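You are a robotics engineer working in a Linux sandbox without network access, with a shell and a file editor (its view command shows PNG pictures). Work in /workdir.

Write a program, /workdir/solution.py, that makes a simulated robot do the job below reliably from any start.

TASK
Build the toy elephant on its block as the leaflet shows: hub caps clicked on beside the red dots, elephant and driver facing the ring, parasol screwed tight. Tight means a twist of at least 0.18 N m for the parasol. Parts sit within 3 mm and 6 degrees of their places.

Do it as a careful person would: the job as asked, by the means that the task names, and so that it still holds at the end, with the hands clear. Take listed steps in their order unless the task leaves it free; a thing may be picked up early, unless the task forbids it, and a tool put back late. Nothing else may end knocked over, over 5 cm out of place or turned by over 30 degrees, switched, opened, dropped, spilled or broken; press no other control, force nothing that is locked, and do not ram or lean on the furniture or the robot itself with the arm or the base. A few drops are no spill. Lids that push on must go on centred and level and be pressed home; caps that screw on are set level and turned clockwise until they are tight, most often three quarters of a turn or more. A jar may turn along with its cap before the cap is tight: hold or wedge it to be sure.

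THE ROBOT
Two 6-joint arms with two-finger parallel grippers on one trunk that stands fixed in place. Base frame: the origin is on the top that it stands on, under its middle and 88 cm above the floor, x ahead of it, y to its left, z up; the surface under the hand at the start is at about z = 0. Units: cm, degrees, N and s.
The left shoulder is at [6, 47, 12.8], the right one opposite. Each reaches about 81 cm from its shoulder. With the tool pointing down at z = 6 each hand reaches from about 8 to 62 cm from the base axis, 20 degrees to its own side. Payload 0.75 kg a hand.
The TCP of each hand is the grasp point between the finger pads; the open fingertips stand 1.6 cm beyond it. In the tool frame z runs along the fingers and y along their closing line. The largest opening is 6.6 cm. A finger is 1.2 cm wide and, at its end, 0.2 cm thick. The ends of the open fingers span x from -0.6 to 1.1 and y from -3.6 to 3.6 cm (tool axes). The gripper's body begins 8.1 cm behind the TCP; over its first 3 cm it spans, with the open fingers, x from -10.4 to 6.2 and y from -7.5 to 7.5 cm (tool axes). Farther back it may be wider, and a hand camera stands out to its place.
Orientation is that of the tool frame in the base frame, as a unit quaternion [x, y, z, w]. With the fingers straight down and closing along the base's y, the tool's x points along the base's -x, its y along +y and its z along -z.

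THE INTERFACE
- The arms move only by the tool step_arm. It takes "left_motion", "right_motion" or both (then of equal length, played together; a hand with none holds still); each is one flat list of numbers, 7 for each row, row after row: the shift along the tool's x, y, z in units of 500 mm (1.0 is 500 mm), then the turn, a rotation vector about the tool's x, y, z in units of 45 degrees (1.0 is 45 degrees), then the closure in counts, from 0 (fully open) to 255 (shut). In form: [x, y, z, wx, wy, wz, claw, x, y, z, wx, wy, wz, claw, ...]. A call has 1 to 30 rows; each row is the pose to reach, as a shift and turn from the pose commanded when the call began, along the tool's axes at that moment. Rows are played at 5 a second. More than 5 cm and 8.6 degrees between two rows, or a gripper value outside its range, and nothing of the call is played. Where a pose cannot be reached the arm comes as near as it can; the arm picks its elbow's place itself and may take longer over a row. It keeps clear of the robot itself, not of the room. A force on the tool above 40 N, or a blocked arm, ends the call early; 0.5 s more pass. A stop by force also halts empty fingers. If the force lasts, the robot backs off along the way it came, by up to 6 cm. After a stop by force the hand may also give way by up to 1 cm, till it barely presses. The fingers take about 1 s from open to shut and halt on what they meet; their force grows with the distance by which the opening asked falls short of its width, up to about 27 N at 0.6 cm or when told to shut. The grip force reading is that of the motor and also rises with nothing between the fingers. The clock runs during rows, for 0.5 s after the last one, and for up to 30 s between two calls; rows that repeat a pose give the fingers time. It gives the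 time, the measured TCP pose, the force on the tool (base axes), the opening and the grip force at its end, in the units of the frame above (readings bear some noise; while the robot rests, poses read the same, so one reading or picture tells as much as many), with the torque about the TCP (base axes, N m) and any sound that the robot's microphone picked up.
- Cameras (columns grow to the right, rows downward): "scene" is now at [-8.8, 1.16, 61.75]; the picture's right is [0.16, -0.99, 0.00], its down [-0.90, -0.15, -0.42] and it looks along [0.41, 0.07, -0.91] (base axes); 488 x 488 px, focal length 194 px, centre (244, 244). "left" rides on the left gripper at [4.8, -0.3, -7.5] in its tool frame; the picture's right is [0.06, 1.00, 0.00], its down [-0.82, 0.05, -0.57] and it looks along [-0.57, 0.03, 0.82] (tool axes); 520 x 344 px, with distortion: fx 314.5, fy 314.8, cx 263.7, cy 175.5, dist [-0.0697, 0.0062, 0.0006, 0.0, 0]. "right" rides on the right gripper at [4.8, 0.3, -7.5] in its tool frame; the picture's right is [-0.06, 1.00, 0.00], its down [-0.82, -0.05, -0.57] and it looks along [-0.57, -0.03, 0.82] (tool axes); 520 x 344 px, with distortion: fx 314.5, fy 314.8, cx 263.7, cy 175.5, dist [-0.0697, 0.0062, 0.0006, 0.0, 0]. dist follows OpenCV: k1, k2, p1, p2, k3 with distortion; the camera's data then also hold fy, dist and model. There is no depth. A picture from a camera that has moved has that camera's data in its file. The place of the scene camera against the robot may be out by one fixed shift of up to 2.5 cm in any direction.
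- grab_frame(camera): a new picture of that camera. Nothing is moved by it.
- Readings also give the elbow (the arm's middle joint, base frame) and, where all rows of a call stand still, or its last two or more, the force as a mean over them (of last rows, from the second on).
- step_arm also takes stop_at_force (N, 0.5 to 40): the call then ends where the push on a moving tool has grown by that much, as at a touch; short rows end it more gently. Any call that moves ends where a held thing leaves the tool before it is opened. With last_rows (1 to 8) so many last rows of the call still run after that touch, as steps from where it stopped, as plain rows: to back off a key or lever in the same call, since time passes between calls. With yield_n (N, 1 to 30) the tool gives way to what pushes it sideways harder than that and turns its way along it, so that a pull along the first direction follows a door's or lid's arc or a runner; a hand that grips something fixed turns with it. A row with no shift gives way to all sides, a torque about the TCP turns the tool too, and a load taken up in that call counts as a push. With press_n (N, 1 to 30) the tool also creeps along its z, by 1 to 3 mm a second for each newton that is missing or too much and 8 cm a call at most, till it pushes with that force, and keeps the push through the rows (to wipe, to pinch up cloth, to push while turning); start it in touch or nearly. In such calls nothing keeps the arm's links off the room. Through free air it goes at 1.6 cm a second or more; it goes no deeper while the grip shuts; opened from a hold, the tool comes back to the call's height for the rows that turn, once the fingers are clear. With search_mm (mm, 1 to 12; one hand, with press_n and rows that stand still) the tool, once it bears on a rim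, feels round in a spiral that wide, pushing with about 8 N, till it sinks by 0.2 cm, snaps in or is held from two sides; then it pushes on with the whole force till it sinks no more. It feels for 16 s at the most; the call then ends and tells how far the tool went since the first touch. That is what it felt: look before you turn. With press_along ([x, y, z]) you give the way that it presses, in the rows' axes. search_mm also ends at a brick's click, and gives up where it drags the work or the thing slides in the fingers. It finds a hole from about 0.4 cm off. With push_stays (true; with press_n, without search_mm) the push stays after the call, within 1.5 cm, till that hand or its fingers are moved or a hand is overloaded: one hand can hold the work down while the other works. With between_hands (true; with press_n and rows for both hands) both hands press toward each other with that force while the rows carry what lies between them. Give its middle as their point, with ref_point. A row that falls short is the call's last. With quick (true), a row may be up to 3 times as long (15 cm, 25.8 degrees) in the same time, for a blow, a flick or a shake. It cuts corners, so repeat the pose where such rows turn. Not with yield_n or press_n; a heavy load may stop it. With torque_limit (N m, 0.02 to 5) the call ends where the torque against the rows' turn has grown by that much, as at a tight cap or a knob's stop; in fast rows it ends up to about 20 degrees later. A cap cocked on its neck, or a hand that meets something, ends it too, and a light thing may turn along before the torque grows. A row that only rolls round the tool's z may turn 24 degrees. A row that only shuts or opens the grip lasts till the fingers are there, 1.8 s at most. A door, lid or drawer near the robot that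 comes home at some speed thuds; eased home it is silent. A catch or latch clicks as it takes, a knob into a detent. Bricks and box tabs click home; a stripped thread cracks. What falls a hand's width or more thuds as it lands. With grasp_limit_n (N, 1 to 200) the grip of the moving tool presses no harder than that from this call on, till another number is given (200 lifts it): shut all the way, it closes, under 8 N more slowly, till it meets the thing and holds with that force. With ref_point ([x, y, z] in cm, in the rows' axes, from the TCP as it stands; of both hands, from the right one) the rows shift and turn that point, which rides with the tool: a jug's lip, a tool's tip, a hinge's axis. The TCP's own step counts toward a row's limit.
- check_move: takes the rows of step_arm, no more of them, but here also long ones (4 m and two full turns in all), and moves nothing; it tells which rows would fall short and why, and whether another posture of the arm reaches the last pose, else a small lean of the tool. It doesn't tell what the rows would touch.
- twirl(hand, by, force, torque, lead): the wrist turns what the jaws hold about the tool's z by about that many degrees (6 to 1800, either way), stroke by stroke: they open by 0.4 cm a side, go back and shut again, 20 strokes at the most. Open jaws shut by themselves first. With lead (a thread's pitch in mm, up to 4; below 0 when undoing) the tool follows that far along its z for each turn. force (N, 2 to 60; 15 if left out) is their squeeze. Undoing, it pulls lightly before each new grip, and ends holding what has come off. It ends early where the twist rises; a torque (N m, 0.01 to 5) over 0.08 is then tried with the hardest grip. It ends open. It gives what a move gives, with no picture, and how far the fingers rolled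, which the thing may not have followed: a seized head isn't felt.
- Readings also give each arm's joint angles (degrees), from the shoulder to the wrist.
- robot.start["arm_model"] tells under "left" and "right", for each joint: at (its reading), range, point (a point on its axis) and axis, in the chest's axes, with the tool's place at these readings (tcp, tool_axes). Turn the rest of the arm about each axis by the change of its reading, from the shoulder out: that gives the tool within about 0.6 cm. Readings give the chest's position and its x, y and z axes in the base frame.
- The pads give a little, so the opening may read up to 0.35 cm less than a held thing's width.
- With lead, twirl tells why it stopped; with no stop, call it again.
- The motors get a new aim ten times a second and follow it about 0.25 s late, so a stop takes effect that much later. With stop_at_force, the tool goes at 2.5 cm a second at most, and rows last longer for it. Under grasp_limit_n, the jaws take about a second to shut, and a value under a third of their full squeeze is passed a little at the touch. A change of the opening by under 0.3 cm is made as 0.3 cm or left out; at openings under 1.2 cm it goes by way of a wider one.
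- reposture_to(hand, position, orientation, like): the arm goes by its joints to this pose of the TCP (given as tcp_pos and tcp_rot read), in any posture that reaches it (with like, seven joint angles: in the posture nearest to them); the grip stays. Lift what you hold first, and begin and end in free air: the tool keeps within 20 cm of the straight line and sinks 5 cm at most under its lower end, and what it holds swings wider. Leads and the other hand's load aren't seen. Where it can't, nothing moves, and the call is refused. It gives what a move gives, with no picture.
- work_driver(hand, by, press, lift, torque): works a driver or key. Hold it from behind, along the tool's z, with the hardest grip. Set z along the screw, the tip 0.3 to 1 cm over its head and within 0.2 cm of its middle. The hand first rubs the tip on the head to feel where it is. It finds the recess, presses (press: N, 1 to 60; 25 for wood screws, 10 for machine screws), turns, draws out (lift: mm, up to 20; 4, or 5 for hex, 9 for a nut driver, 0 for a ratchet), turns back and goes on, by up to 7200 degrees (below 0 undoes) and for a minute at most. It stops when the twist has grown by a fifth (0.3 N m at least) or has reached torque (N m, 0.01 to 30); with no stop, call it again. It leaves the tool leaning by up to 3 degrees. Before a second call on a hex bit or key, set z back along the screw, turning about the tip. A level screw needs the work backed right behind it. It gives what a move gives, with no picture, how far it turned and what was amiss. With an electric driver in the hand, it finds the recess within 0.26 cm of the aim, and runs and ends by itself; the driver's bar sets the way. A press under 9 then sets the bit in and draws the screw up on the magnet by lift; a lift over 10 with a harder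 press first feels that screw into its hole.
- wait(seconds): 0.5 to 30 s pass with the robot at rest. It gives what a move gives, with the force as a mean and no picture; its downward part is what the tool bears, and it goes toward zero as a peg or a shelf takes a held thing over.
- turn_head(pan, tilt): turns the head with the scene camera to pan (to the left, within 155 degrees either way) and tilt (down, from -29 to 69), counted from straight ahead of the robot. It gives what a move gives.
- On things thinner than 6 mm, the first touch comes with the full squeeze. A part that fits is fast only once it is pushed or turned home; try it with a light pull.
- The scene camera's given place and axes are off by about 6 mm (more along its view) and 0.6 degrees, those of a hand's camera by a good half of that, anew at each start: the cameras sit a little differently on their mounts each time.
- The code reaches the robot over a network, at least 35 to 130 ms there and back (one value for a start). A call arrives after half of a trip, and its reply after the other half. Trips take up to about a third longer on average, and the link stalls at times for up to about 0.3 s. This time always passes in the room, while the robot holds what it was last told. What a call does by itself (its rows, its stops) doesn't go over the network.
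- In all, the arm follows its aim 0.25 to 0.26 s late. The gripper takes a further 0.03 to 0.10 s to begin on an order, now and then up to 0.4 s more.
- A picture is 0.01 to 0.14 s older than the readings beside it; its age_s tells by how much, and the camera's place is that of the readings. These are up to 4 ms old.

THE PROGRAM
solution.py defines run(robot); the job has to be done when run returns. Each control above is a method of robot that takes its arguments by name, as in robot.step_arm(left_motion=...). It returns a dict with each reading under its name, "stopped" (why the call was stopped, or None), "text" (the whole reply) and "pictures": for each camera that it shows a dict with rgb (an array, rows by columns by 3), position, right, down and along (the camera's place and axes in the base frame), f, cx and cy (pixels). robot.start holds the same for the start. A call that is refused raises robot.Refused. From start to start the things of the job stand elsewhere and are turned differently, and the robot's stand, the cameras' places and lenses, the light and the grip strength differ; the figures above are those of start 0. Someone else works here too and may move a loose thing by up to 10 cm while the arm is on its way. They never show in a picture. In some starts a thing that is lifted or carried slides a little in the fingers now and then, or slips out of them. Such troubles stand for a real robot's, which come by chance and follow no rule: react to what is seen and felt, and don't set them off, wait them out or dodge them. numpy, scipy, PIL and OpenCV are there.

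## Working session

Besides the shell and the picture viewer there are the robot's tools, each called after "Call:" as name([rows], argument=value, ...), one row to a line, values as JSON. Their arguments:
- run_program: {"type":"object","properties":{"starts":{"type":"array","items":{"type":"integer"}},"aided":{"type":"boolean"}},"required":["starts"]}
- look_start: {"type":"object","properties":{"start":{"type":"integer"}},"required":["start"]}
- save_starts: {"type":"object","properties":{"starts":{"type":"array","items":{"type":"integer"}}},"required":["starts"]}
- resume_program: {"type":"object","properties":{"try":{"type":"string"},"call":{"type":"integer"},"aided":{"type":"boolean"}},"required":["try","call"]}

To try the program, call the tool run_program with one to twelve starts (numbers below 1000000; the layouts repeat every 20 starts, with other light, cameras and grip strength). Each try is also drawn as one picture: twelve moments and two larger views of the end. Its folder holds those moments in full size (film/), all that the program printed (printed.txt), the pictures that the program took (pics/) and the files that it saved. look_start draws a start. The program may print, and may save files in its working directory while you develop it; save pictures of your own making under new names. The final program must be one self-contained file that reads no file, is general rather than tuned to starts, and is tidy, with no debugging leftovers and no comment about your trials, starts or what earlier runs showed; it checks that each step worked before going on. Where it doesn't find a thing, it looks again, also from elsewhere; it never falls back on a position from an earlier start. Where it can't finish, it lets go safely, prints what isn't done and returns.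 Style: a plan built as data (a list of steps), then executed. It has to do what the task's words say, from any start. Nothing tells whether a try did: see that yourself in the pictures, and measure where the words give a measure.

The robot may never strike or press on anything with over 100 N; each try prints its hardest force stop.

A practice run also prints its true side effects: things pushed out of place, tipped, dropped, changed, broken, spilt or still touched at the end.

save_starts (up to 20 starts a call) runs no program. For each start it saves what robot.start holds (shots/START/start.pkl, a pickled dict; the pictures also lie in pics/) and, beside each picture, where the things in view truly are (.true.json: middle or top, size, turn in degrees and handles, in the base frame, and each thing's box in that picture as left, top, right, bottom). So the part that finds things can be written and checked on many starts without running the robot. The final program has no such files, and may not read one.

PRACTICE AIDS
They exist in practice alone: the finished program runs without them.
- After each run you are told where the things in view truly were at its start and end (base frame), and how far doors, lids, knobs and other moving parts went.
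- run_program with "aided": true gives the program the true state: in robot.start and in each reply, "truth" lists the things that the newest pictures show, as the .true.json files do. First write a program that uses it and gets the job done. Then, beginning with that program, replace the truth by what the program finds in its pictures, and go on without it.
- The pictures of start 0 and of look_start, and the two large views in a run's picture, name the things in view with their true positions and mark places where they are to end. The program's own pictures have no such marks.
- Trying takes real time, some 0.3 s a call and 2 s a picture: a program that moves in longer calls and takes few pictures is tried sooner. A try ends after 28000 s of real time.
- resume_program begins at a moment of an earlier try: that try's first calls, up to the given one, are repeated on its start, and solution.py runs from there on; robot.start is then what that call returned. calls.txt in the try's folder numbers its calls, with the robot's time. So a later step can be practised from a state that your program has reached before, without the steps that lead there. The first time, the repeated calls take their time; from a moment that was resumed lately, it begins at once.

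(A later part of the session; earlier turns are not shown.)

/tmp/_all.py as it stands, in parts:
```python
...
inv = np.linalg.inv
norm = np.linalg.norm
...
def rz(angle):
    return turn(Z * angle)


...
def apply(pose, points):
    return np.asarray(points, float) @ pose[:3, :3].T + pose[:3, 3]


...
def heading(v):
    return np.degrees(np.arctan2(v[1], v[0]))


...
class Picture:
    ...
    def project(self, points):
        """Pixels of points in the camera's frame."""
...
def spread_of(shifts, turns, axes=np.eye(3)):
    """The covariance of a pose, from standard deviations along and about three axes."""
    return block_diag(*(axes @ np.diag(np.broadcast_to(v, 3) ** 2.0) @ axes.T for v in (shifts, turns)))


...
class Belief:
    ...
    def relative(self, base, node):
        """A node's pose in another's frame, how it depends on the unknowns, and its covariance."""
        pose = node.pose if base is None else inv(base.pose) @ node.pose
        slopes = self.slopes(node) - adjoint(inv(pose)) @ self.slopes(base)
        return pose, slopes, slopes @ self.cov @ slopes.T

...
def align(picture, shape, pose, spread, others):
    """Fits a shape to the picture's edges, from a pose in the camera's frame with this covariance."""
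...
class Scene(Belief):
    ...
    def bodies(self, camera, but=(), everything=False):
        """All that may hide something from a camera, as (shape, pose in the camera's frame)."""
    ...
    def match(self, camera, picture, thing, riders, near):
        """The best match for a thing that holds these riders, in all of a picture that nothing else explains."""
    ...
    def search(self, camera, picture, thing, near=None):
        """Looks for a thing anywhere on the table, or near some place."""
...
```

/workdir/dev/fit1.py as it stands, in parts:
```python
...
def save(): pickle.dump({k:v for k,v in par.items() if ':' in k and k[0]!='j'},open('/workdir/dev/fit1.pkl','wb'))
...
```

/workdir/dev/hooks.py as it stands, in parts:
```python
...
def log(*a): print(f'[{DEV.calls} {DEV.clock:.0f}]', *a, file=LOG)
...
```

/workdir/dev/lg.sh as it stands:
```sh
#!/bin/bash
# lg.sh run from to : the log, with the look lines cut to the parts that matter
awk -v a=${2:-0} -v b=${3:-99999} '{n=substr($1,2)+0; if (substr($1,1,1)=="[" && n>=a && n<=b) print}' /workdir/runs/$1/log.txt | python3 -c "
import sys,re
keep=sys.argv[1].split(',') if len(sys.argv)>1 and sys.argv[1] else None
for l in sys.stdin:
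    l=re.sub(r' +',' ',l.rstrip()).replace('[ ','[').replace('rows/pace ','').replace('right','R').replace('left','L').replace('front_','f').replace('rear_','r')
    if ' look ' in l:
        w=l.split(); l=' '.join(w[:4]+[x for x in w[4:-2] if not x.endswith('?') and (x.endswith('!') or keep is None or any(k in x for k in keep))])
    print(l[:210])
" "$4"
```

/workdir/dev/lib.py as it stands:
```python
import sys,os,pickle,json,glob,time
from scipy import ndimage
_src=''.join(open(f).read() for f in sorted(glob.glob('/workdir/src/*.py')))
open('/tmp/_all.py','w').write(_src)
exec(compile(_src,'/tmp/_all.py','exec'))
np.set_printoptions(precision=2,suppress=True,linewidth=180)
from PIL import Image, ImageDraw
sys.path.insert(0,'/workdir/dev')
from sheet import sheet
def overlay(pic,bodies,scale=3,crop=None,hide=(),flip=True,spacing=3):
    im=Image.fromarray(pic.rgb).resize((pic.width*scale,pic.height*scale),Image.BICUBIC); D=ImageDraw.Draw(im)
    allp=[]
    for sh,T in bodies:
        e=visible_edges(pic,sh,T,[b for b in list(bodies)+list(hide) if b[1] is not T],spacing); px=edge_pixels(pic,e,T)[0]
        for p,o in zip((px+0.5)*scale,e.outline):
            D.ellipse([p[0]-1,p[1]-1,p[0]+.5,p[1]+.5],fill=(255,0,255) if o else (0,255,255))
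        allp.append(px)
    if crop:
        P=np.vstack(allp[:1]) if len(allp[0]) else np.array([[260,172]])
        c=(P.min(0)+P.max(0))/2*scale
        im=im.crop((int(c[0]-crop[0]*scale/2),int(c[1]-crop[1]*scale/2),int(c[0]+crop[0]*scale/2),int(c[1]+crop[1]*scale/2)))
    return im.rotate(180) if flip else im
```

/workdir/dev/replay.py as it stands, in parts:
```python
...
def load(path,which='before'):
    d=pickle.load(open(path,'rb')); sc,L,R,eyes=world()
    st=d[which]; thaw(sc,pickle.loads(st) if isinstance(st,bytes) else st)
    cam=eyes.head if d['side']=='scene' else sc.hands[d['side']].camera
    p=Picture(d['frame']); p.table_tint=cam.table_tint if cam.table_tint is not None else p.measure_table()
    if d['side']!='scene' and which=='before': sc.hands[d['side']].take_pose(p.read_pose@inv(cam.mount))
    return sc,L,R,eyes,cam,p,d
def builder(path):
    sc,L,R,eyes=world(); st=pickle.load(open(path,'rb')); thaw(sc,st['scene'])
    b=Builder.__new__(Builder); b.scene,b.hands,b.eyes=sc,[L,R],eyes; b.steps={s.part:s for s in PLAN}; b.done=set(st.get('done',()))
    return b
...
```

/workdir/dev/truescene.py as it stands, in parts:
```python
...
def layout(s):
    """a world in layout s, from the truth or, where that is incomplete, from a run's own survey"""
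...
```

```bash
cd /workdir; cat > dev/ent.py <<'E'
"""ent.py run.. : for each mating, the believed offsets (mm) at each push near the mouth"""
import sys,re,numpy as np
TR={'axle':8.35,'wheel':1.95,'cap':.9,'elephant':.5,'saddle':1.52,'seat':1.25,'driver':.68,'parasol':.91}
only=sys.argv[1].split(',')
for run in sys.argv[2:]:
    step=None; pend=False; out=[]
    for l in open(f'/workdir/runs/{run}/log.txt'):
        if ' STEP ' in l or ' END ' in l:
            if out and step in only: print(run[4:],step,' '.join(out))
            step=l.split()[-1]; out=[]
        elif ' move ' in l: pend='pace 0.12' in l and 'op 0.00' not in l
        elif 'tip left' in l and pend:
            v=[float(x) for x in re.findall(r'-?\d+\.\d*',l.split('tip left')[1])][:4]; pend=False
            a=(v[1],v[3]) if step in ('axle','wheel','cap') else (v[1],v[2])
            if sum('IN' in o for o in out)<2: out.append('%s(%.1f,%.1f)'%('IN%.1f'%(10*(TR[step]-v[0])) if v[0]<TR[step]-.25 else '',a[0]*10,a[1]*10))
E
python3 dev/ent.py driver,elephant,cap,parasol runs_dummy 2>/dev/null; python3 dev/ent.py driver,elephant,cap,parasol,seat,saddle $(ls runs | grep -E "^0(29|30|31)") | cut -c1-420; grep -n "def driver_solids" -A14 src/c_models.py;  grep -n "def elephant_solids" -A26 src/c_models.py; grep -n "def wheel_solids" -A30 src/c_models.py
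```

```text
start40 cap (0.8,-0.5) (0.5,-0.5) IN6.8(0.2,-0.3) IN7.1(0.5,-0.7)
start40 cap IN5.6(-0.2,0.0) IN6.4(0.3,-0.2)
start40 elephant IN5.5(-0.2,-0.6) IN5.0(-0.3,-0.6)
start45 cap (0.0,-0.2) IN5.6(0.8,-0.1) IN6.7(0.8,-0.3)
start45 cap (1.1,-0.3) IN3.9(0.1,0.4) IN5.4(0.3,-0.3)
start45 cap (2.8,-4.6) (1.4,-0.9) IN3.6(-0.4,0.9) IN6.9(0.4,-0.3)
start45 elephant (0.8,0.0) (0.9,-2.7) (-1.8,0.2) IN3.6(-0.8,0.5) IN4.1(0.2,-0.6)
start45 saddle IN5.8(0.9,0.2) IN14.5(0.9,0.8)
start45 seat IN4.6(1.2,-0.3) IN11.3(1.2,-0.6)
start45 driver (-0.1,2.1) (-0.1,0.2) (-0.1,0.1) (-0.0,0.4) (-0.0,0.5) (-0.1,0.9) (-0.3,0.7) (-0.1,0.2) (0.1,0.6) (-0.1,1.2) (0.6,0.7) (1.0,0.8) (2.0,2.0) (2.4,2.7) (0.3,3.2) (-2.4,1.9) (-3.1,0.6) (-2.0,-0.9) (-1.2,-2.1) (-0.8,-2.0) (0.5,-0.8)
start45 driver (0.3,0.5) (0.1,1.1) (0.1,-0.1) (0.1,0.1) (0.1,0.4) (0.0,0.5) (0.1,-0.0) (-0.0,-0.2) (-0.0,-0.1) (0.0,2.1) (-0.3,-0.2) (0.5,0.8) (0.5,0.8) (0.5,0.9) (-0.0,0.2) (-0.2,0.2) (-0.1,-0.3) (-0.2,-0.7) (-0.6,-1.4) (-0.5,-1.6) (-0.3,-0.9)
start45 driver IN2.9(-0.2,0.6) IN6.4(0.2,0.7)
start45 parasol (1.7,0.4) IN4.2(1.9,-0.9) IN4.3(2.0,-0.1)
start46 cap (0.4,-1.4) IN4.3(-0.3,-0.1) IN6.8(-0.4,-0.6)
start46 cap (0.6,-0.2) IN6.4(0.8,0.5) IN6.4(0.9,0.0)
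start46 elephant IN4.5(-1.0,0.5) IN4.8(-0.6,-0.6)
start46 saddle IN8.2(0.6,0.9) IN14.9(0.5,1.0)
start46 seat (-0.3,1.7) IN5.3(0.9,0.7) IN11.3(1.4,0.9)
start46 driver IN6.2(-0.3,-0.1) IN6.2(-0.3,-0.0)
start46 parasol IN4.3(1.8,0.1) IN4.2(1.7,-0.2)
start47 cap (0.4,-4.3) (-0.0,-2.9) (-0.1,0.0) IN2.6(0.1,0.0) (0.2,0.9) (-0.2,2.3) (-0.3,2.2) (-0.9,-1.1) (0.5,-2.0) IN3.6(-0.2,0.2)
start47 cap (3.0,-2.5) (0.3,0.6) (-0.1,0.1) (-0.1,-0.1) (0.8,0.6) (0.1,1.4) (0.2,1.1) (-0.1,0.4) (1.0,-1.1) (0.9,-0.8) (1.0,-0.7) IN3.2(0.9,-0.5) IN3.7(0.4,0.6)
start47 elephant IN5.4(-0.5,1.1) IN5.2(-0.0,-0.0)
start47 saddle IN8.6(0.9,0.7) IN15.0(1.0,0.0)
start47 seat IN8.1(0.7,0.6) IN11.6(0.7,-0.0)
start47 driver (0.1,2.5) (0.5,0.7) (0.2,0.4) IN3.2(0.2,-0.0) (0.2,0.6)
start47 parasol IN3.8(1.3,0.6) IN3.8(1.3,1.0)
start49 cap IN5.2(0.5,-0.1) IN7.1(0.5,-0.2)
start50 cap (0.7,-0.6) IN5.3(0.1,0.0) IN6.9(0.3,0.1)
start51 cap (-0.0,-0.9) IN4.7(-0.2,-0.1) IN6.1(-0.3,-0.4)
start51 cap (-0.6,-1.7) (-0.8,-1.6) (-0.8,-1.8) (-0.6,-1.8) (-0.3,-1.3) IN2.9(-0.0,2.0) IN5.8(0.8,-0.3)
start51 elephant IN4.7(-1.4,-0.2) IN5.0(-1.1,-0.1)
start51 saddle IN4.6(0.8,-0.6) IN14.6(1.2,0.7)
start51 seat IN9.4(0.8,0.7) IN11.2(0.6,1.0)
start51 driver IN6.2(0.5,0.3) IN6.7(0.4,0.5)
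start51 parasol IN5.1(-0.2,0.0) IN5.1(-0.6,0.2)
117:def driver_solids():
118-    """From the middle of its underside; it faces along -x."""
119-    return [lathe([(0.83, 0), (0.83, 0.9)]),
120-            lathe([(0.82, 0.9), (0.61, 1.26), (0.59, 1.5), (0.75, 2.12), (0.72, 2.31), (0.52, 2.57), (0.3, 2.72)],
121-                  colour=GREEN),
122-            egg((0.52, 0.52, 0.54), shift(0, 0, 3.1), 16),
123-            egg((0.7, 0.7, 0.4), shift(0, 0, 3.55), colour=WHITE),
124-            hose([(-0.55, -0.68, 0.44), (-1.15, -0.66, 0.48), (-1.28, -0.33, 0.45), (-1.28, 0.33, 0.45),
125-                  (-1.15, 0.66, 0.48), (-0.55, 0.68, 0.44)], [0.26] * 6, weight=0.7),
126-            *(hose([(-0.05, 0.74 * side, 2.22), (-0.6, 0.89 * side, 1.64), (-1.24, 0.33 * side, 1.72)], [0.17] * 3,
127-                   weight=0.7) for side in (1, -1))]
128-
129-
130-def parasol_solids():
131-    """From the mouth of its sleeve."""
80:def elephant_solids():
81-    """From the soles' level under the post; x points to the tail."""
82-    solids = [egg((2.06, 2.47, 4.27), shift(0.02, 0, 5.49) @ ry(90), 32),
83-              egg((1.7, 1.76, 1.85), shift(-5.03, 0, 6.54) @ ry(90)),
84-              lathe([(1.14, 7.4), (1.14, 7.83)]), lathe([(0.27, 7.83), (0.27, 9.35)], sides=12),
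85-              lathe([(0.87, 7.9), (0.87, 8.4)], shift(-4.83, 0, 0)),
86-              box((-4.83 - 0.25, -0.25, 8.4), (-4.83 + 0.25, 0.25, 9.08)),
87-              hose([(-6.11, 0, 6.42), (-7.45, 0, 5.37), (-7.59, 0, 4.02), (-7.74, 0, 2.59), (-8.45, 0, 2.12),
88-                    (-9.08, 0, 2.35), (-9.44, 0, 3.21)], (1.04, 0.78, 0.62, 0.49, 0.38, 0.34, 0.31), weight=0.5),
89-              hose([(4.15, 0, 6.15), (4.85, 0, 5.2), (4.81, 0, 2.85)], (0.16, 0.17, 0.22), weight=0.3)]
90-    for side in (1, -1):
91-        solids += [egg((1.64, 1.18, 0.2), shift(-3.92, 2.16 * side, 6.32) @ rz(32.0 * side) @ ry(90) @ rx(90),
92-                       weight=0.5),
93-                   hose([(-6.09, 0.94 * side, 5.52), (-6.88, 1.23 * side, 4.77), (-7.81, 1.31 * side, 4.63)],
94-                        (0.24, 0.19, 0.08), colour=WHITE, weight=0.3)]
95-        for x in (-2.5, 2.5):
96-            solids += [lathe([(0.87, 0), (0.87, 0.46), (0.78, 0.72), (0.83, 0.9), (0.72, 1.24), (0.82, 2.94),
97-                              (1.03, 4.65)], shift(x, 1.35 * side, 0), 16),
98-                       lathe([(0.24, -0.5), (0.29, -0.41), (0.29, 0)], shift(x, 1.35 * side, 0), 12)]
99-    return solids
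100-
101-
102-def saddle_solids():
103-    """From the lower end of its hole; the flaps hang down on either side of x."""
104-    half = np.array([(2.8, -2.93, 2.6, -2.93), (2.8, -1.04, 2.6, -1.15), (1.39, 0.23, 1.3, 0)])
105-    rings = [[(-2.0, v, w), (2.0, v, w), (2.0, y, z), (-2.0, y, z)]
106-             for y, z, v, w in np.vstack([half, half[::-1] * (-1, 1, -1, 1)])]
34:def wheel_solids():
35-    """From the hub's middle, with z along the bore."""
36-    return [lathe([(1.95, -0.26), (2.38, -0.26), (2.38, 0.26), (1.95, 0.26)], sides=36, closed=True),
37-            lathe([(0.41, -0.5), (0.7, -0.5), (0.7, 0.5), (0.41, 0.5)], closed=True)]
38-
39-
40-def axle_solids():
41-    """From the middle of its wheel, with z toward the tip."""
42-    return [wheel_solids()[0], lathe([(0.7, -0.5), (0.7, 0.5)]),
43-            lathe([(0.29, 0.5), (0.29, 8.05), (0.22, 8.15), (0.22, 8.75), (0.17, 8.87)], sides=16)]
44-
45-
46-def cap_solids():
47-    """From the middle of its mouth, with z toward the closed end."""
48-    return [lathe([(0.79, 0), (0.79, 0.08)]),
49-            lathe([(0.8, 0.08), (0.8, 1.05), (0.72, 1.24), (0.55, 1.4), (0.29, 1.53)], colour=RED),
50-            spot(0.29, rx(180), HOLE), spot(0.28, shift(0, 0, 1.53), BRASS)]
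51-
52-
53-def rest_solids():
54-    """The axle rest; the axles' tips point along x."""
55-    solids = [box((-6.0, -6.5, 0), (6.0, 6.5, 0.5), colour=WOOD)]
56-    for y in (-3.4, 3.4):
57-        solids += [box((-1.5, y + 0.38 * side, 0.5), (3.5, y + 0.89 * side, 3.14), colour=WOOD) for side in (1, -1)]
58-    return solids
59-
60-
61-def rack_solids():
62-    """The wheel rack; x points from the caps to the wheels."""
63-    return [box((-5.5, -7.0, 0), (5.5, 7.0, 0.5), colour=WOOD),
64-            box((1.83, -6.62, 0.5), (4.25, 6.62, 1.5), colour=WOOD),
```

```bash
cd /workdir; dev/lg.sh 031_start45 549 550 driver | cut -c1-110;  dev/lg.sh 031_start45 655 662 driver | grep tip| cut -c1-110; dev/lg.sh 031_start45 752 767 driver | grep tip| cut -c1-110; cat dev/crop.py | head -20; python3 dev/show.py 031_start45 549,550 none 2
```

```text
[549 1034] look R driver:0.64/205
[549 1034] tip L 0.72 aside [-0.01 0.02 0. ] rot [0.23 -0.58 -0.15]
[550 1034] look L driver:0.73/56
[550 1034] tip L 0.72 aside [-0.01 0.02 0. ] rot [0.2 -0.52 -0.09]
[655 1186] tip L 1.04 aside [-0.03 0.07 -0. ] rot [0.01 -0.21 -0.21]
[657 1188] tip L 0.74 aside [0.03 0.05 -0. ] rot [0.45 -0.57 -0.12]
[660 1197] tip L 0.91 aside [-0.03 0.1 -0. ] rot [-0.11 -0.18 0.22]
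[661 1197] tip L 0.89 aside [-0.03 0.1 -0. ] rot [-0.19 -0.22 0.22]
[755 1332] tip L 2.74 aside [-0.04 0.15 0. ] rot [-0.2 -0.49 0.16]
[757 1334] tip L 1.55 aside [-0.02 0.21 0. ] rot [0.29 -0.4 0.16]
[759 1337] tip L 0.93 aside [-0.05 0.13 0. ] rot [0.12 -0.36 0.33]
[761 1339] tip L 0.39 aside [-0.02 0.06 0. ] rot [0.05 -0.34 0.45]
[763 1342] tip L 0.04 aside [0.02 0.07 0. ] rot [0.3 -0.31 0.62]
[767 1348] tip L 0.16 aside [0.01 0.02 0. ] rot [-0.55 0.84 0.48]
"""crop.py run:call,... x0,y0,x1,y1 scale"""
import pickle,sys
from PIL import Image,ImageDraw
box=tuple(map(int,sys.argv[2].split(','))); s=int(sys.argv[3]); ims=[]
for a in sys.argv[1].split(','):
    if ':' in a: run,c=a.split(':')
    else: c=a
    d=pickle.load(open(f'/workdir/runs/{run}/looks/{c}.pkl','rb'))
    im=Image.fromarray(d['frame']['rgb']).rotate(180).crop(box); im=im.resize((im.width*s,im.height*s),Image.BICUBIC)
    ImageDraw.Draw(im).text((4,4),a,fill=(255,255,0)); ims.append(im)
cols=max(1,min(len(ims),2000//ims[0].width)); rows=-(-len(ims)//cols)
S=Image.new('RGB',(cols*ims[0].width,rows*ims[0].height))
for k,im in enumerate(ims): S.paste(im,(k%cols*im.width,k//cols*im.height))
S.save('/tmp/a.png')
```

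View /tmp/a.png

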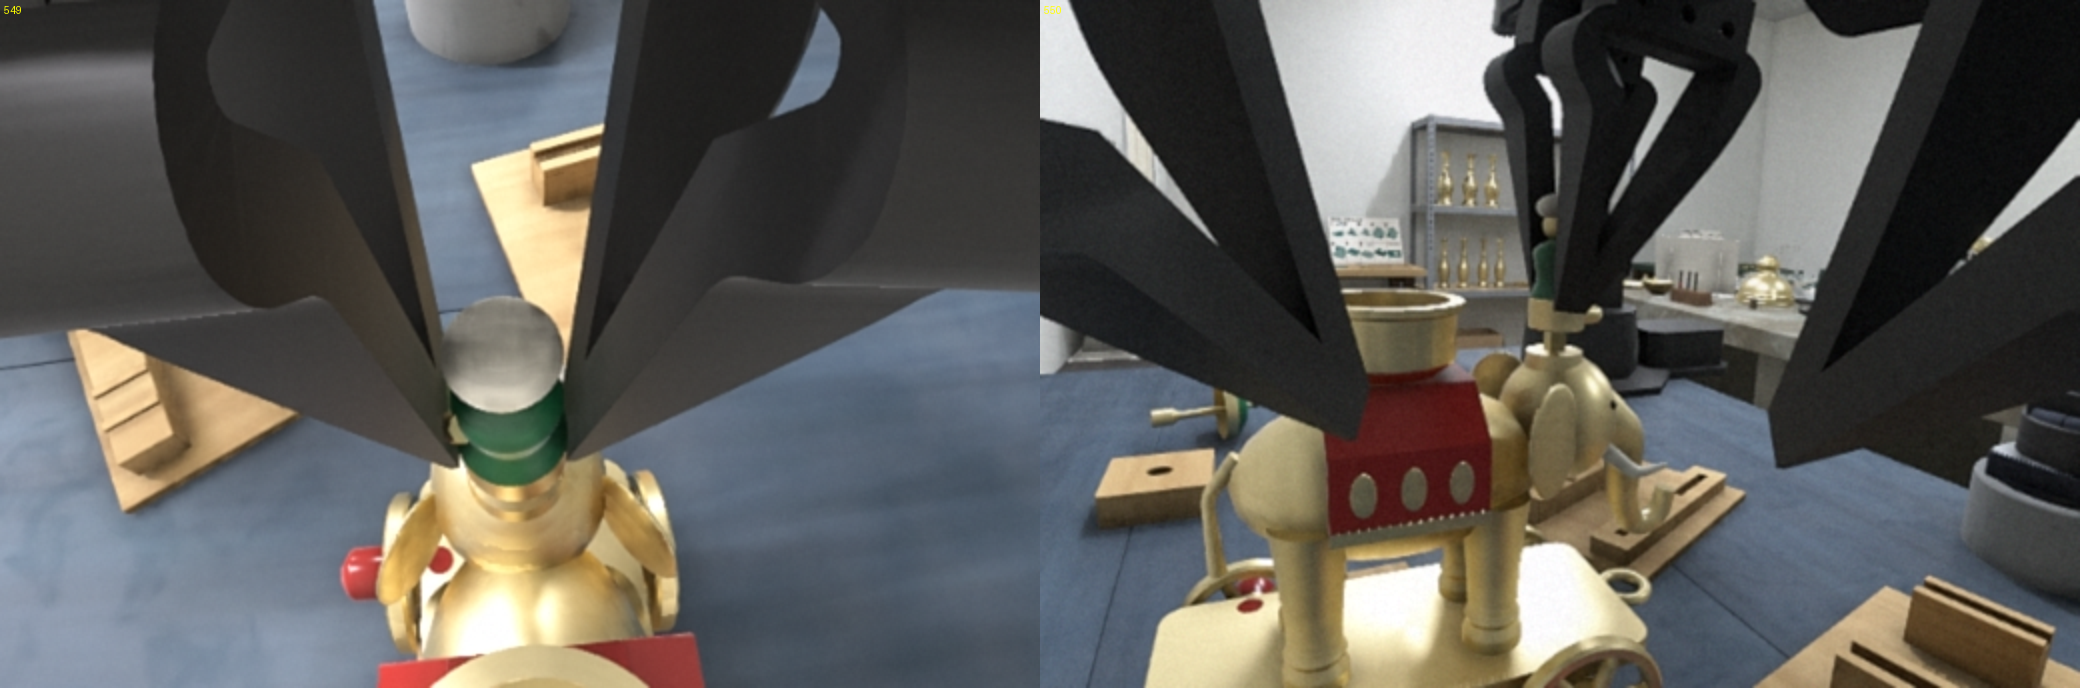

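```bash
cd /workdir; cat > /tmp/t.py <<'E'
exec(open('/workdir/dev/replay.py').read())
import glob,os
np.set_printoptions(precision=2,suppress=True,linewidth=200)
run='031_start45'
calls=sorted(int(os.path.basename(f)[:-4]) for f in glob.glob(f'/workdir/runs/{run}/looks/*.pkl') if os.path.basename(f)[:-4].isdigit())
for c in [c for c in calls if 516<c<531 or c in (544,550) or 619<c<652 or 725<c<758 or 762<c<769]:
    sc,L,R,eyes,cam,p,d=load(f'/workdir/runs/{run}/looks/{c}.pkl','after'); t=sc['driver']
    pose,_,cov=sc.relative(cam,t); others=sc.bodies(cam,[t]); sh=[]
    for a in (-24,-16,-8,0,8,16,24):
        f=align(p,t.shape,pose@rz(a),spread_of(0.06,(0.7,0.7,0.3)),others); sh.append(f.share)
    if f.points>20: print(c,d['side'][0],'held' if R.held else '    ','yaw %.1f sd %.1f'%(heading(t.pose[:,0]),np.sqrt(cov[5,5])),f.points,np.array(sh))
E
python3 /tmp/t.py
```

```text
518 r      yaw -61.6 sd 0.6 185 [0.53 0.52 0.53 0.54 0.54 0.55 0.57]
520 r      yaw -61.6 sd 0.6 191 [0.6  0.59 0.58 0.62 0.64 0.63 0.62]
523 r      yaw -61.5 sd 0.5 229 [0.62 0.65 0.65 0.65 0.64 0.65 0.64]
526 r held yaw -60.7 sd 1.5 197 [0.63 0.63 0.63 0.64 0.64 0.64 0.65]
528 r held yaw -2.3 sd 1.3 195 [0.64 0.65 0.65 0.64 0.65 0.64 0.65]
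530 r held yaw -2.6 sd 1.1 197 [0.64 0.65 0.65 0.65 0.66 0.65 0.67]
544 l held yaw -2.4 sd 0.8 52 [0.71 0.71 0.72 0.75 0.75 0.73 0.74]
550 l held yaw -2.5 sd 0.7 57 [0.68 0.71 0.73 0.74 0.74 0.74 0.72]
625 r held yaw 120.1 sd 0.5 197 [0.66 0.66 0.67 0.66 0.68 0.68 0.71]
632 r      yaw 117.1 sd 1.4 177 [0.56 0.59 0.6  0.61 0.59 0.59 0.62]
637 r      yaw 116.6 sd 1.0 178 [0.57 0.56 0.6  0.6  0.61 0.6  0.59]
639 r      yaw 116.7 sd 0.8 185 [0.64 0.66 0.64 0.66 0.66 0.67 0.65]
642 r      yaw 116.7 sd 0.7 221 [0.64 0.65 0.67 0.67 0.66 0.66 0.65]
645 r held yaw 115.9 sd 1.7 186 [0.65 0.67 0.66 0.66 0.65 0.69 0.66]
649 r held yaw -4.3 sd 1.3 186 [0.67 0.68 0.68 0.68 0.68 0.71 0.68]
731 r held yaw 89.9 sd 0.5 190 [0.68 0.68 0.67 0.68 0.67 0.7  0.68]
737 r      yaw 107.3 sd 1.0 186 [0.54 0.54 0.56 0.62 0.57 0.52 0.5 ]
742 r      yaw 107.2 sd 0.7 181 [0.54 0.54 0.57 0.63 0.56 0.52 0.52]
744 r      yaw 107.1 sd 0.6 188 [0.62 0.62 0.64 0.66 0.62 0.62 0.61]
747 r      yaw 106.9 sd 0.5 228 [0.63 0.63 0.65 0.69 0.65 0.63 0.61]
751 r held yaw 107.1 sd 1.1 193 [0.66 0.66 0.67 0.67 0.66 0.65 0.66]
755 r held yaw -2.2 sd 0.8 195 [0.68 0.68 0.69 0.7  0.67 0.67 0.68]
757 r held yaw -2.3 sd 0.7 194 [0.67 0.68 0.67 0.69 0.67 0.67 0.67]
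763 r held yaw -2.4 sd 0.5 194 [0.65 0.64 0.65 0.66 0.64 0.64 0.64]
767 r      yaw -2.6 sd 0.8 186 [0.56 0.55 0.56 0.58 0.59 0.57 0.55]
```

```bash
cd /workdir; cat src/d_vision.py | sed -n '/^def align/,/^class Matcher/p' | head -90
```

```text
(no output)
```

```bash
cd /workdir; sed -n '/^def align/,$p' src/e_belief.py src/d_vision.py | head -75; cat > /tmp/t.py <<'E'
exec(open('/workdir/dev/truescene.py').read())
import glob,os
np.set_printoptions(precision=2,suppress=True,linewidth=200)
for run in sorted(glob.glob('/workdir/runs/0[23]*')):
    f=run+'/states/1.pkl'
    if not os.path.exists(f) or int(run[14:17])<26: continue
    s=int(run.split('start')[1]); w=layout(s%20)[0]
    try: sc=builder(f).scene
    except Exception as e: continue
    print(run[14:],' '.join('%s %.1f'%(n,(heading(sc[n].pose[:,0])-heading(w[n].pose[:,0])+90)%180-90) for n in ('driver','saddle','elephant') if sc[n].found))
E
python3 /tmp/t.py
```

```text
def align(picture, shape, pose, spread, others):
    """Fits a shape to the picture's edges, from a pose in the camera's frame with this covariance."""
    change, left = np.zeros(6), spread
    sway = pixel_slopes(picture, shape.middle[None], pose)[0]
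    stray = np.sqrt(np.trace(sway @ spread @ sway.T) / 2)
    if stray > 5:
        distance = norm(apply(pose, shape.middle))
        matcher = Matcher(picture, shape, distance, shadow(picture, others, 0, distance - shape.radius))
        slid = matcher.slide(pose, 3.5 * stray)[2]
        moved = np.diff(picture.project(np.array([apply(p, shape.middle) for p in (pose, slid)])), axis=0)[0]
        gain = spread @ sway.T @ inv(sway @ spread @ sway.T + np.eye(2) * (1 + matcher.cell) ** 2)
        change, left = gain @ moved, spread - gain @ sway @ spread
    firmness = block_diag(inv(spread), 1 / 0.3 ** 2)
    random = np.random.default_rng(0)
    for _ in range(6):
        here = pose @ nudge(change)
        edges = visible_edges(picture, shape, here, others)
        if len(edges.points) < 12:
            return Fit(change, spread, 0.0, 0.0, len(edges.points))
        pixels, normals = edge_pixels(picture, edges, here)
        slopes = np.einsum("na,nak->nk", normals, pixel_slopes(picture, edges.points, here))
        stray = np.sqrt(np.percentile(((slopes @ left) * slopes).sum(1), 80))
        offsets, strength, brighter = find_edges(picture, edges, pixels, normals, int(np.clip(2.8 * stray + 2, 3, 16)))
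        offsets = offsets + (slopes @ change)[:, None]
        width = max(0.7, 0.45 * stray)
        starts = change + random.multivariate_normal(np.zeros(6), left, 400 if stray > 1 else 1, method="eigh")
        starts[0] = change
        few = slice(None, None, len(pixels) // 200 + 1)
        misses = offsets[few] - (starts @ slopes[few].T)[..., None]
        scores = np.log(0.15 + (strength[few] * np.exp(-0.5 * (misses / width) ** 2)).sum(2)) @ edges.weights[few]
        tries = [climb(np.r_[start, 0], firmness, slopes, edges.weights, offsets, strength, brighter, width)
                 for start in starts[np.argsort(-scores)[:5]]]
        _, state, information, support = max(tries, key=lambda result: result[0])
        moved, change = np.percentile(abs(slopes @ (state[:6] - change)), 90), state[:6]
        after = inv(information)[:6, :6]
        if stray < 1.2 and moved < 0.7:
            break
        left = left * min(0.25, (max(moved, 0.5) / stray / 2) ** 2) + after
    return Fit(change, after, support / edges.weights.sum(), support, len(edges.points))


def climb(state, firmness, slopes, weights, offsets, strength, brighter, width):
    """Moves a pose onto the nearest suitable edges; its seventh number is how far bright areas bleed out."""
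    for width in np.geomspace(width, 0.7, 7):
        misses = offsets + brighter * state[6] - (slopes @ state[:6])[:, None]
        shares = strength * np.exp(-0.5 * (misses / width) ** 2)
        total = shares.sum(1) + 1e-12
        trust = weights * total / (total + 0.1)
        rows = np.c_[slopes, -(shares * brighter).sum(1) / total]
        pull = rows.T * trust / (3 * width ** 2)
        information = firmness + pull @ rows
        state = state + np.linalg.solve(information, pull @ ((shares * misses).sum(1) / total) - firmness @ state)
    score = weights @ np.log(1 + total / 0.1) / 3 - state @ firmness @ state / 2
    return score, state, information, trust.sum()


# ---------------------------------------------------------------- pictures

# Warmth, greenness and brightness against the table's: the mean, then the spread.
TINTS = {BRASS: ((0.62, 0.10, 0.45), (0.14, 0.04, 0.55)), WOOD: ((0.79, 0.08, 0.25), (0.09, 0.03, 0.5)),
         RED: ((1.2, -0.4, -0.1), (0.3, 0.14, 0.45)), GREEN: ((0.0, 0.45, -0.2), (0.22, 0.15, 0.45)),
         WHITE: ((0.35, 0.02, 0.8), (0.08, 0.03, 0.35)), BLACK: ((0.29, 0.01, -0.8), (0.08, 0.03, 0.3)),
         TABLE: ((0.02, 0.0, -0.05), (0.09, 0.03, 0.35))}
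PASSES_FOR = {BRASS: {WOOD: 0.8, WHITE: 0.5}, WOOD: {BRASS: 0.7}, WHITE: {BRASS: 0.2}}


class Picture:
    """One camera picture with its lens and the camera's pose as the robot reads it."""

    def __init__(self, data):
        self.rgb = np.asarray(data["rgb"])
        self.height, self.width = self.rgb.shape[:2]
        self.focal = np.array([data["f"], data.get("fy", data["f"])])
        self.centre = np.array([data["cx"], data["cy"]])
        self.dist = np.asarray(data.get("dist", np.zeros(5)), float)
027_start23 driver -0.3 saddle -1.1 elephant -0.5
027_start25 driver 0.4 saddle -33.0 elephant -1.1
027_start26 driver 0.6 saddle -0.3 elephant 0.2
027_start31 driver -5.3 saddle 0.3 elephant -0.5
031_start40 driver -5.1 saddle 1.1 elephant 0.6
031_start45 driver -41.6 saddle -32.9 elephant -1.1
031_start46 driver -3.7 saddle 0.0 elephant 0.5
031_start47 driver 1.3 saddle 0.4 elephant 0.0
031_start49 driver -7.7 saddle 0.1 elephant 0.2
031_start50 driver -5.3 saddle 0.5 elephant 1.1
031_start51 driver -2.6 saddle -0.3 elephant -0.8
031_start57 driver -0.5 saddle 0.0 elephant 0.0
```

```bash
cd /workdir; cat > /tmp/t.py <<'E'
exec(open('/workdir/dev/truescene.py').read())
import glob,os,re
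np.set_printoptions(precision=2,suppress=True,linewidth=200)
ims=[]
for run in sorted(glob.glob('/workdir/runs/031*')):
    s=int(run.split('start')[1]); w=layout(s%20)[0]; ty=heading(w['driver'].pose[:,0])
    best=None
    for l in open(run+'/log.txt'):
        m=re.match(r'\[(\d+) .* look .*driver:([\d.]+)/(\d+)',l)
        if m and int(m.group(1))<36 and (best is None or int(m.group(3))>best[0]): best=(int(m.group(3)),m.group(1))
    sc,L,R,eyes,cam,p,d=load(f'{run}/looks/{best[1]}.pkl','after'); t=sc['driver']
    pose,_,cov=sc.relative(cam,t); others=sc.bodies(cam,[t]); e=ty-heading(t.pose[:,0])
    fits=[align(p,t.shape,pose@rz(e+a),spread_of((0.08,0.08,0.02),(0.2,0.2,4)),others) for a in range(-60,61,15)]
    v=apply(inv(t.pose@rz(e)),cam.pose[:3,3])
    print(run[-2:],best,'az %.0f el %.0f d %.0f'%(heading(-v),np.degrees(np.arcsin(v[2]/norm(v))),norm(v)),np.array([f.share for f in fits]),np.round([f.change[5] for f in fits]))
    u=p.project(apply(pose,t.shape.middle)); c=(int(u[0])-36,int(u[1])-40,int(u[0])+36,int(u[1])+40)
    ims.append(Image.fromarray(p.rgb).crop(c).rotate(180).resize((216,240),Image.BICUBIC))
S=Image.new('RGB',(216*len(ims),240))
for k,i in enumerate(ims): S.paste(i,(216*k,0))
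S.save('/tmp/a.png')
E
python3 /tmp/t.py
```

```text
40 (71, '8') az -121 el 33 d 41 [0.57 0.61 0.6  0.67 0.67 0.65 0.66 0.62 0.58] [ 1. -1.  1.  2. -1. -1.  0. -1.  0.]
45 (111, '9') az 106 el 57 d 23 [0.59 0.61 0.59 0.57 0.64 0.62 0.56 0.53 0.5 ] [ 3. -0.  3. -1.  2. -8. -0. -0.  0.]
46 (63, '7') az 54 el 30 d 43 [0.58 0.56 0.63 0.65 0.69 0.71 0.61 0.58 0.5 ] [-1.  1.  0.  4.  1. -3.  0.  0. -1.]
47 (147, '10') az -49 el 57 d 23 [0.47 0.48 0.55 0.66 0.67 0.65 0.56 0.57 0.55] [  2.   2.   2.   9.  -1. -10.  -4.  -2.   1.]
49 (102, '8') az -25 el 35 d 34 [0.5  0.51 0.61 0.71 0.67 0.65 0.58 0.54 0.53] [-0.  1.  6.  5. -1. -8. -3. -0.  1.]
50 (81, '8') az -109 el 30 d 40 [0.63 0.62 0.63 0.72 0.74 0.67 0.68 0.7  0.65] [ 0. -0. -1.  3. -0. -1.  1.  0. -0.]
51 (132, '11') az -64 el 57 d 23 [0.46 0.47 0.52 0.6  0.62 0.56 0.53 0.5  0.54] [ 0.  1.  3.  9. -1. -1. -1. -1.  0.]
57 (117, '10') az 134 el 65 d 27 [0.65 0.67 0.67 0.71 0.74 0.66 0.63 0.63 0.58] [ 1.  1. -3.  1. -1.  1.  2. -2.  3.]
```

View /tmp/a.png

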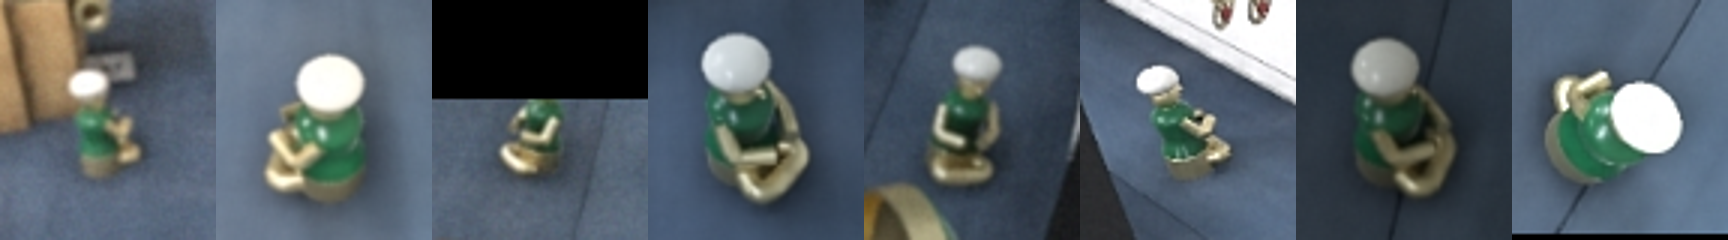

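```bash
cd /workdir; cat > /tmp/t.py <<'E'
exec(open('/workdir/dev/replay.py').read())
import glob,os,re
np.set_printoptions(precision=2,suppress=True,linewidth=200)
for run in sorted(glob.glob('/workdir/runs/031*')):
    last=None; step=None; brace=''; n=0
    for l in open(run+'/log.txt'):
        if ' STEP ' in l: step=l.split('STEP ')[1].strip(); n=0
        m=re.match(r'\[(\d+) .* look right',l)
        if m: last=m.group(1)
        if 'move left' in l and 'pace 0.12' in l: brace=re.search(r'err (\[.*?\])',l).group(1); n+=1
        if 'snap' in l or 'not click' in l:
            sc,L,R,eyes,cam,p,d=load(f'{run}/looks/{last}.pkl','after'); t=sc[step]
            tips=apply(inv(t.local),np.array([(-0.15,0,1.6),(0.85,0,1.6),(-0.6,0,0),(1.1,0,0)]))
            print(run[-2:],step[:2],last,'snap' if 'snap' in l else 'NO  ','ramp',n-2,'brace',brace,'fingers z in cap',tips[:,2],'x',tips[:2,0])
E
python3 /tmp/t.py; python3 dev/crop.py 031_start45:236,031_start45:322,031_start50:259 160,130,360,300 3
```

```text
40 fr 298 snap ramp 2 brace [-0.02  0.15 -0.17] fingers z in cap [ 0.14  1.12 -0.    1.67] x [-0.13 -0.31]
40 re 363 snap ramp 1 brace [ 0.19  0.27 -0.22] fingers z in cap [0.02 0.88 0.44 1.9 ] x [ 0.   -0.43]
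45 fr 244 NO   ramp 6 brace [0.6  0.2  0.22] fingers z in cap [-0.1   0.9  -0.45  1.25] x [-0.35 -0.41]
45 fr 322 snap ramp 4 brace [0.69 0.22 0.09] fingers z in cap [0.   0.86 0.44 1.9 ] x [-0.01 -0.52]
45 re 383 snap ramp 4 brace [ 0.58  0.42 -0.11] fingers z in cap [-0.04  0.89  0.12  1.7 ] x [-0.07 -0.43]
46 fr 207 snap ramp 2 brace [-0.02  0.13 -0.18] fingers z in cap [0.19 1.14 0.29 1.89] x [-0.2  -0.52]
46 re 258 snap ramp 2 brace [-0.04  0.15 -0.12] fingers z in cap [0.02 0.95 0.19 1.77] x [-0.1  -0.47]
47 fr 246 snap ramp 2 brace [ 0.38  0.44 -0.39] fingers z in cap [0.13 1.09 0.15 1.78] x [-0.25 -0.54]
47 re 349 snap ramp 3 brace [ 0.38  0.39 -0.06] fingers z in cap [-0.05  0.81  0.36  1.83] x [-0.16 -0.59]
49 fr 238 snap ramp 4 brace [ 0.02  0.07 -0.04] fingers z in cap [-0.36  0.57 -0.19  1.39] x [-0.06 -0.43]
50 fr 262 NO   ramp 6 brace [ 0.51  0.37 -0.04] fingers z in cap [-0.23  0.71 -0.11  1.49] x [-0.17 -0.5 ]
51 fr 216 snap ramp 3 brace [ 0.31  0.15 -0.17] fingers z in cap [-0.03  0.9   0.11  1.7 ] x [-0.01 -0.37]
51 re 278 snap ramp 4 brace [0.44 0.2  0.04] fingers z in cap [0.1  1.04 0.21 1.81] x [-0.17 -0.51]
```

View /tmp/a.png

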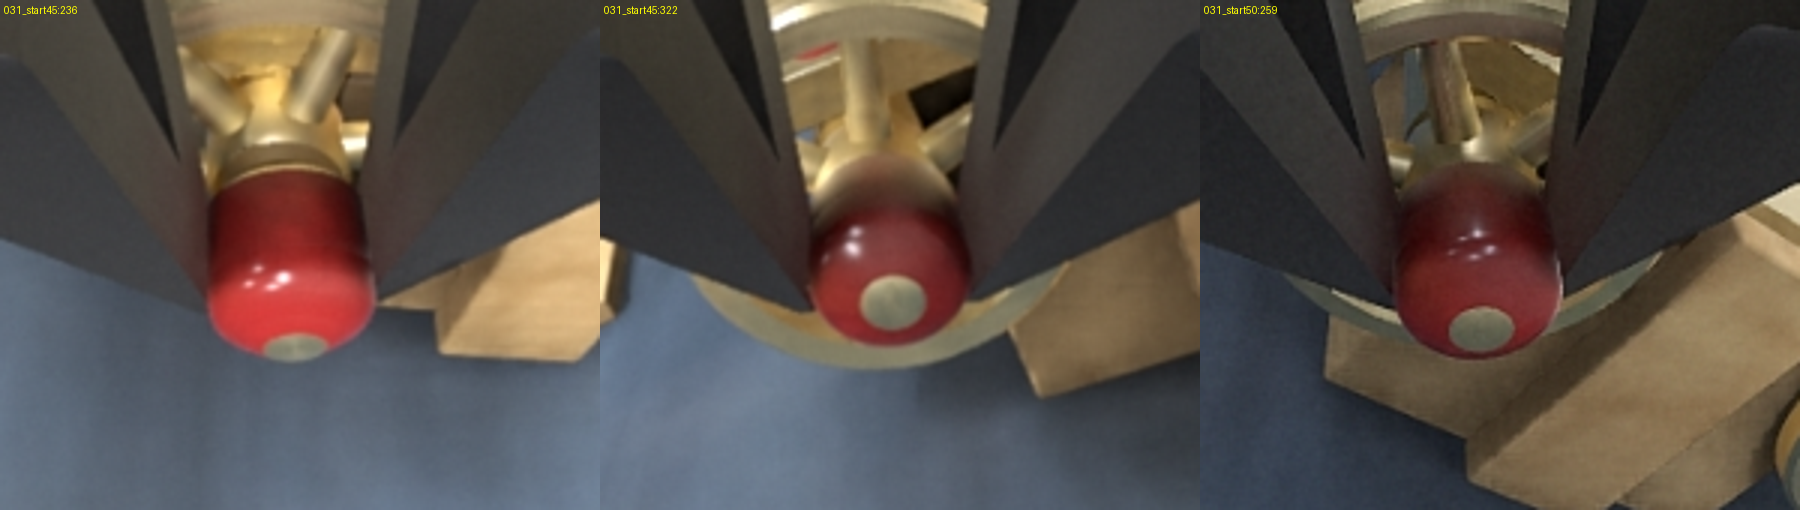

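```bash
cd /workdir; cat > /tmp/t.py <<'E'
import glob,os,re,pickle,numpy as np
from collections import defaultdict
S=defaultdict(list)
for run in sorted(glob.glob('/workdir/runs/031*')+glob.glob('/workdir/runs/029*')+glob.glob('/workdir/runs/030*')):
    prev=''
    for l in open(run+'/log.txt'):
        m=re.match(r'\[(\d+) .* look (left|right)',l)
        if m and os.path.exists(f'{run}/looks/{m.group(1)}.pkl'):
            d=pickle.load(open(f'{run}/looks/{m.group(1)}.pkl','rb'))
            for n,sl in d['slacks'].items():
                k='see' if abs(sl[0,0]-0.16)<1e-6 and abs(sl[3,3]-25)<1e-6 else 'insp' if abs(sl[0,0]-0.09)<1e-6 and abs(sl[3,3]-36)<1e-6 else None
                x=re.search(n.replace(' ','_')+r':([\d.]+)/(\d+)(\S?)',l)
                if k and x and int(x.group(2))>=25: S[k,n.split()[-1]].append(float(x.group(1)))
                if k and (not x or x.group(3)): print(run[14:],m.group(1),k,x.group(0) if x else n+' unseen')
for k,v in sorted(S.items()): print(k,len(v),np.sort(v)[:5])
E
python3 /tmp/t.py
```

```text
031_start40 41 see front_axle:0.33/342!
031_start40 93 see rear_axle:0.35/351!
031_start40 95 see rear_axle:0.34/399!
031_start40 98 see rear_axle:0.36/473!
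031_start49 302 see rear_axle:0.21/347!
031_start49 324 insp front_wheel:0.26/108!
031_start49 326 insp rear_wheel:0.32/131!
031_start49 328 insp front_cap:0.36/58!
031_start49 342 see rear_axle:0.20/338!
031_start49 364 insp front_wheel:0.27/108!
031_start49 366 insp rear_wheel:0.36/117!
031_start49 368 insp front_cap:0.35/59!
031_start49 382 see rear_axle:0.32/148!
031_start49 404 insp front_wheel:0.26/110!
031_start49 406 insp rear_wheel:0.38/118!
031_start49 408 insp front_cap:0.35/60!
031_start49 422 see rear_axle:0.23/253!
031_start50 336 see front_cap:0.12/70!
031_start50 338 see front_cap:0.03/89!
031_start50 341 see front_cap:0.03/106!
('insp', 'axle') 16 [0.51 0.53 0.55 0.55 0.55]
('insp', 'cap') 23 [0.35 0.35 0.36 0.61 0.63]
('insp', 'driver') 9 [0.52 0.58 0.58 0.59 0.62]
('insp', 'elephant') 9 [0.42 0.47 0.51 0.57 0.59]
('insp', 'parasol') 8 [0.57 0.68 0.72 0.76 0.76]
('insp', 'saddle') 4 [0.65 0.67 0.68 0.71]
('insp', 'seat') 5 [0.52 0.54 0.63 0.68 0.7 ]
('insp', 'wheel') 29 [0.26 0.26 0.27 0.32 0.36]
('see', 'axle') 113 [0.2  0.21 0.23 0.32 0.33]
('see', 'cap') 75 [0.03 0.03 0.12 0.57 0.58]
('see', 'driver') 24 [0.54 0.54 0.55 0.56 0.59]
('see', 'elephant') 35 [0.44 0.48 0.5  0.51 0.52]
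('see', 'parasol') 88 [0.58 0.59 0.59 0.59 0.59]
('see', 'rest') 4 [0.68 0.68 0.69 0.72]
('see', 'saddle') 21 [0.6  0.6  0.64 0.65 0.66]
('see', 'seat') 16 [0.55 0.55 0.55 0.56 0.59]
('see', 'wheel') 65 [0.52 0.53 0.55 0.55 0.55]
```

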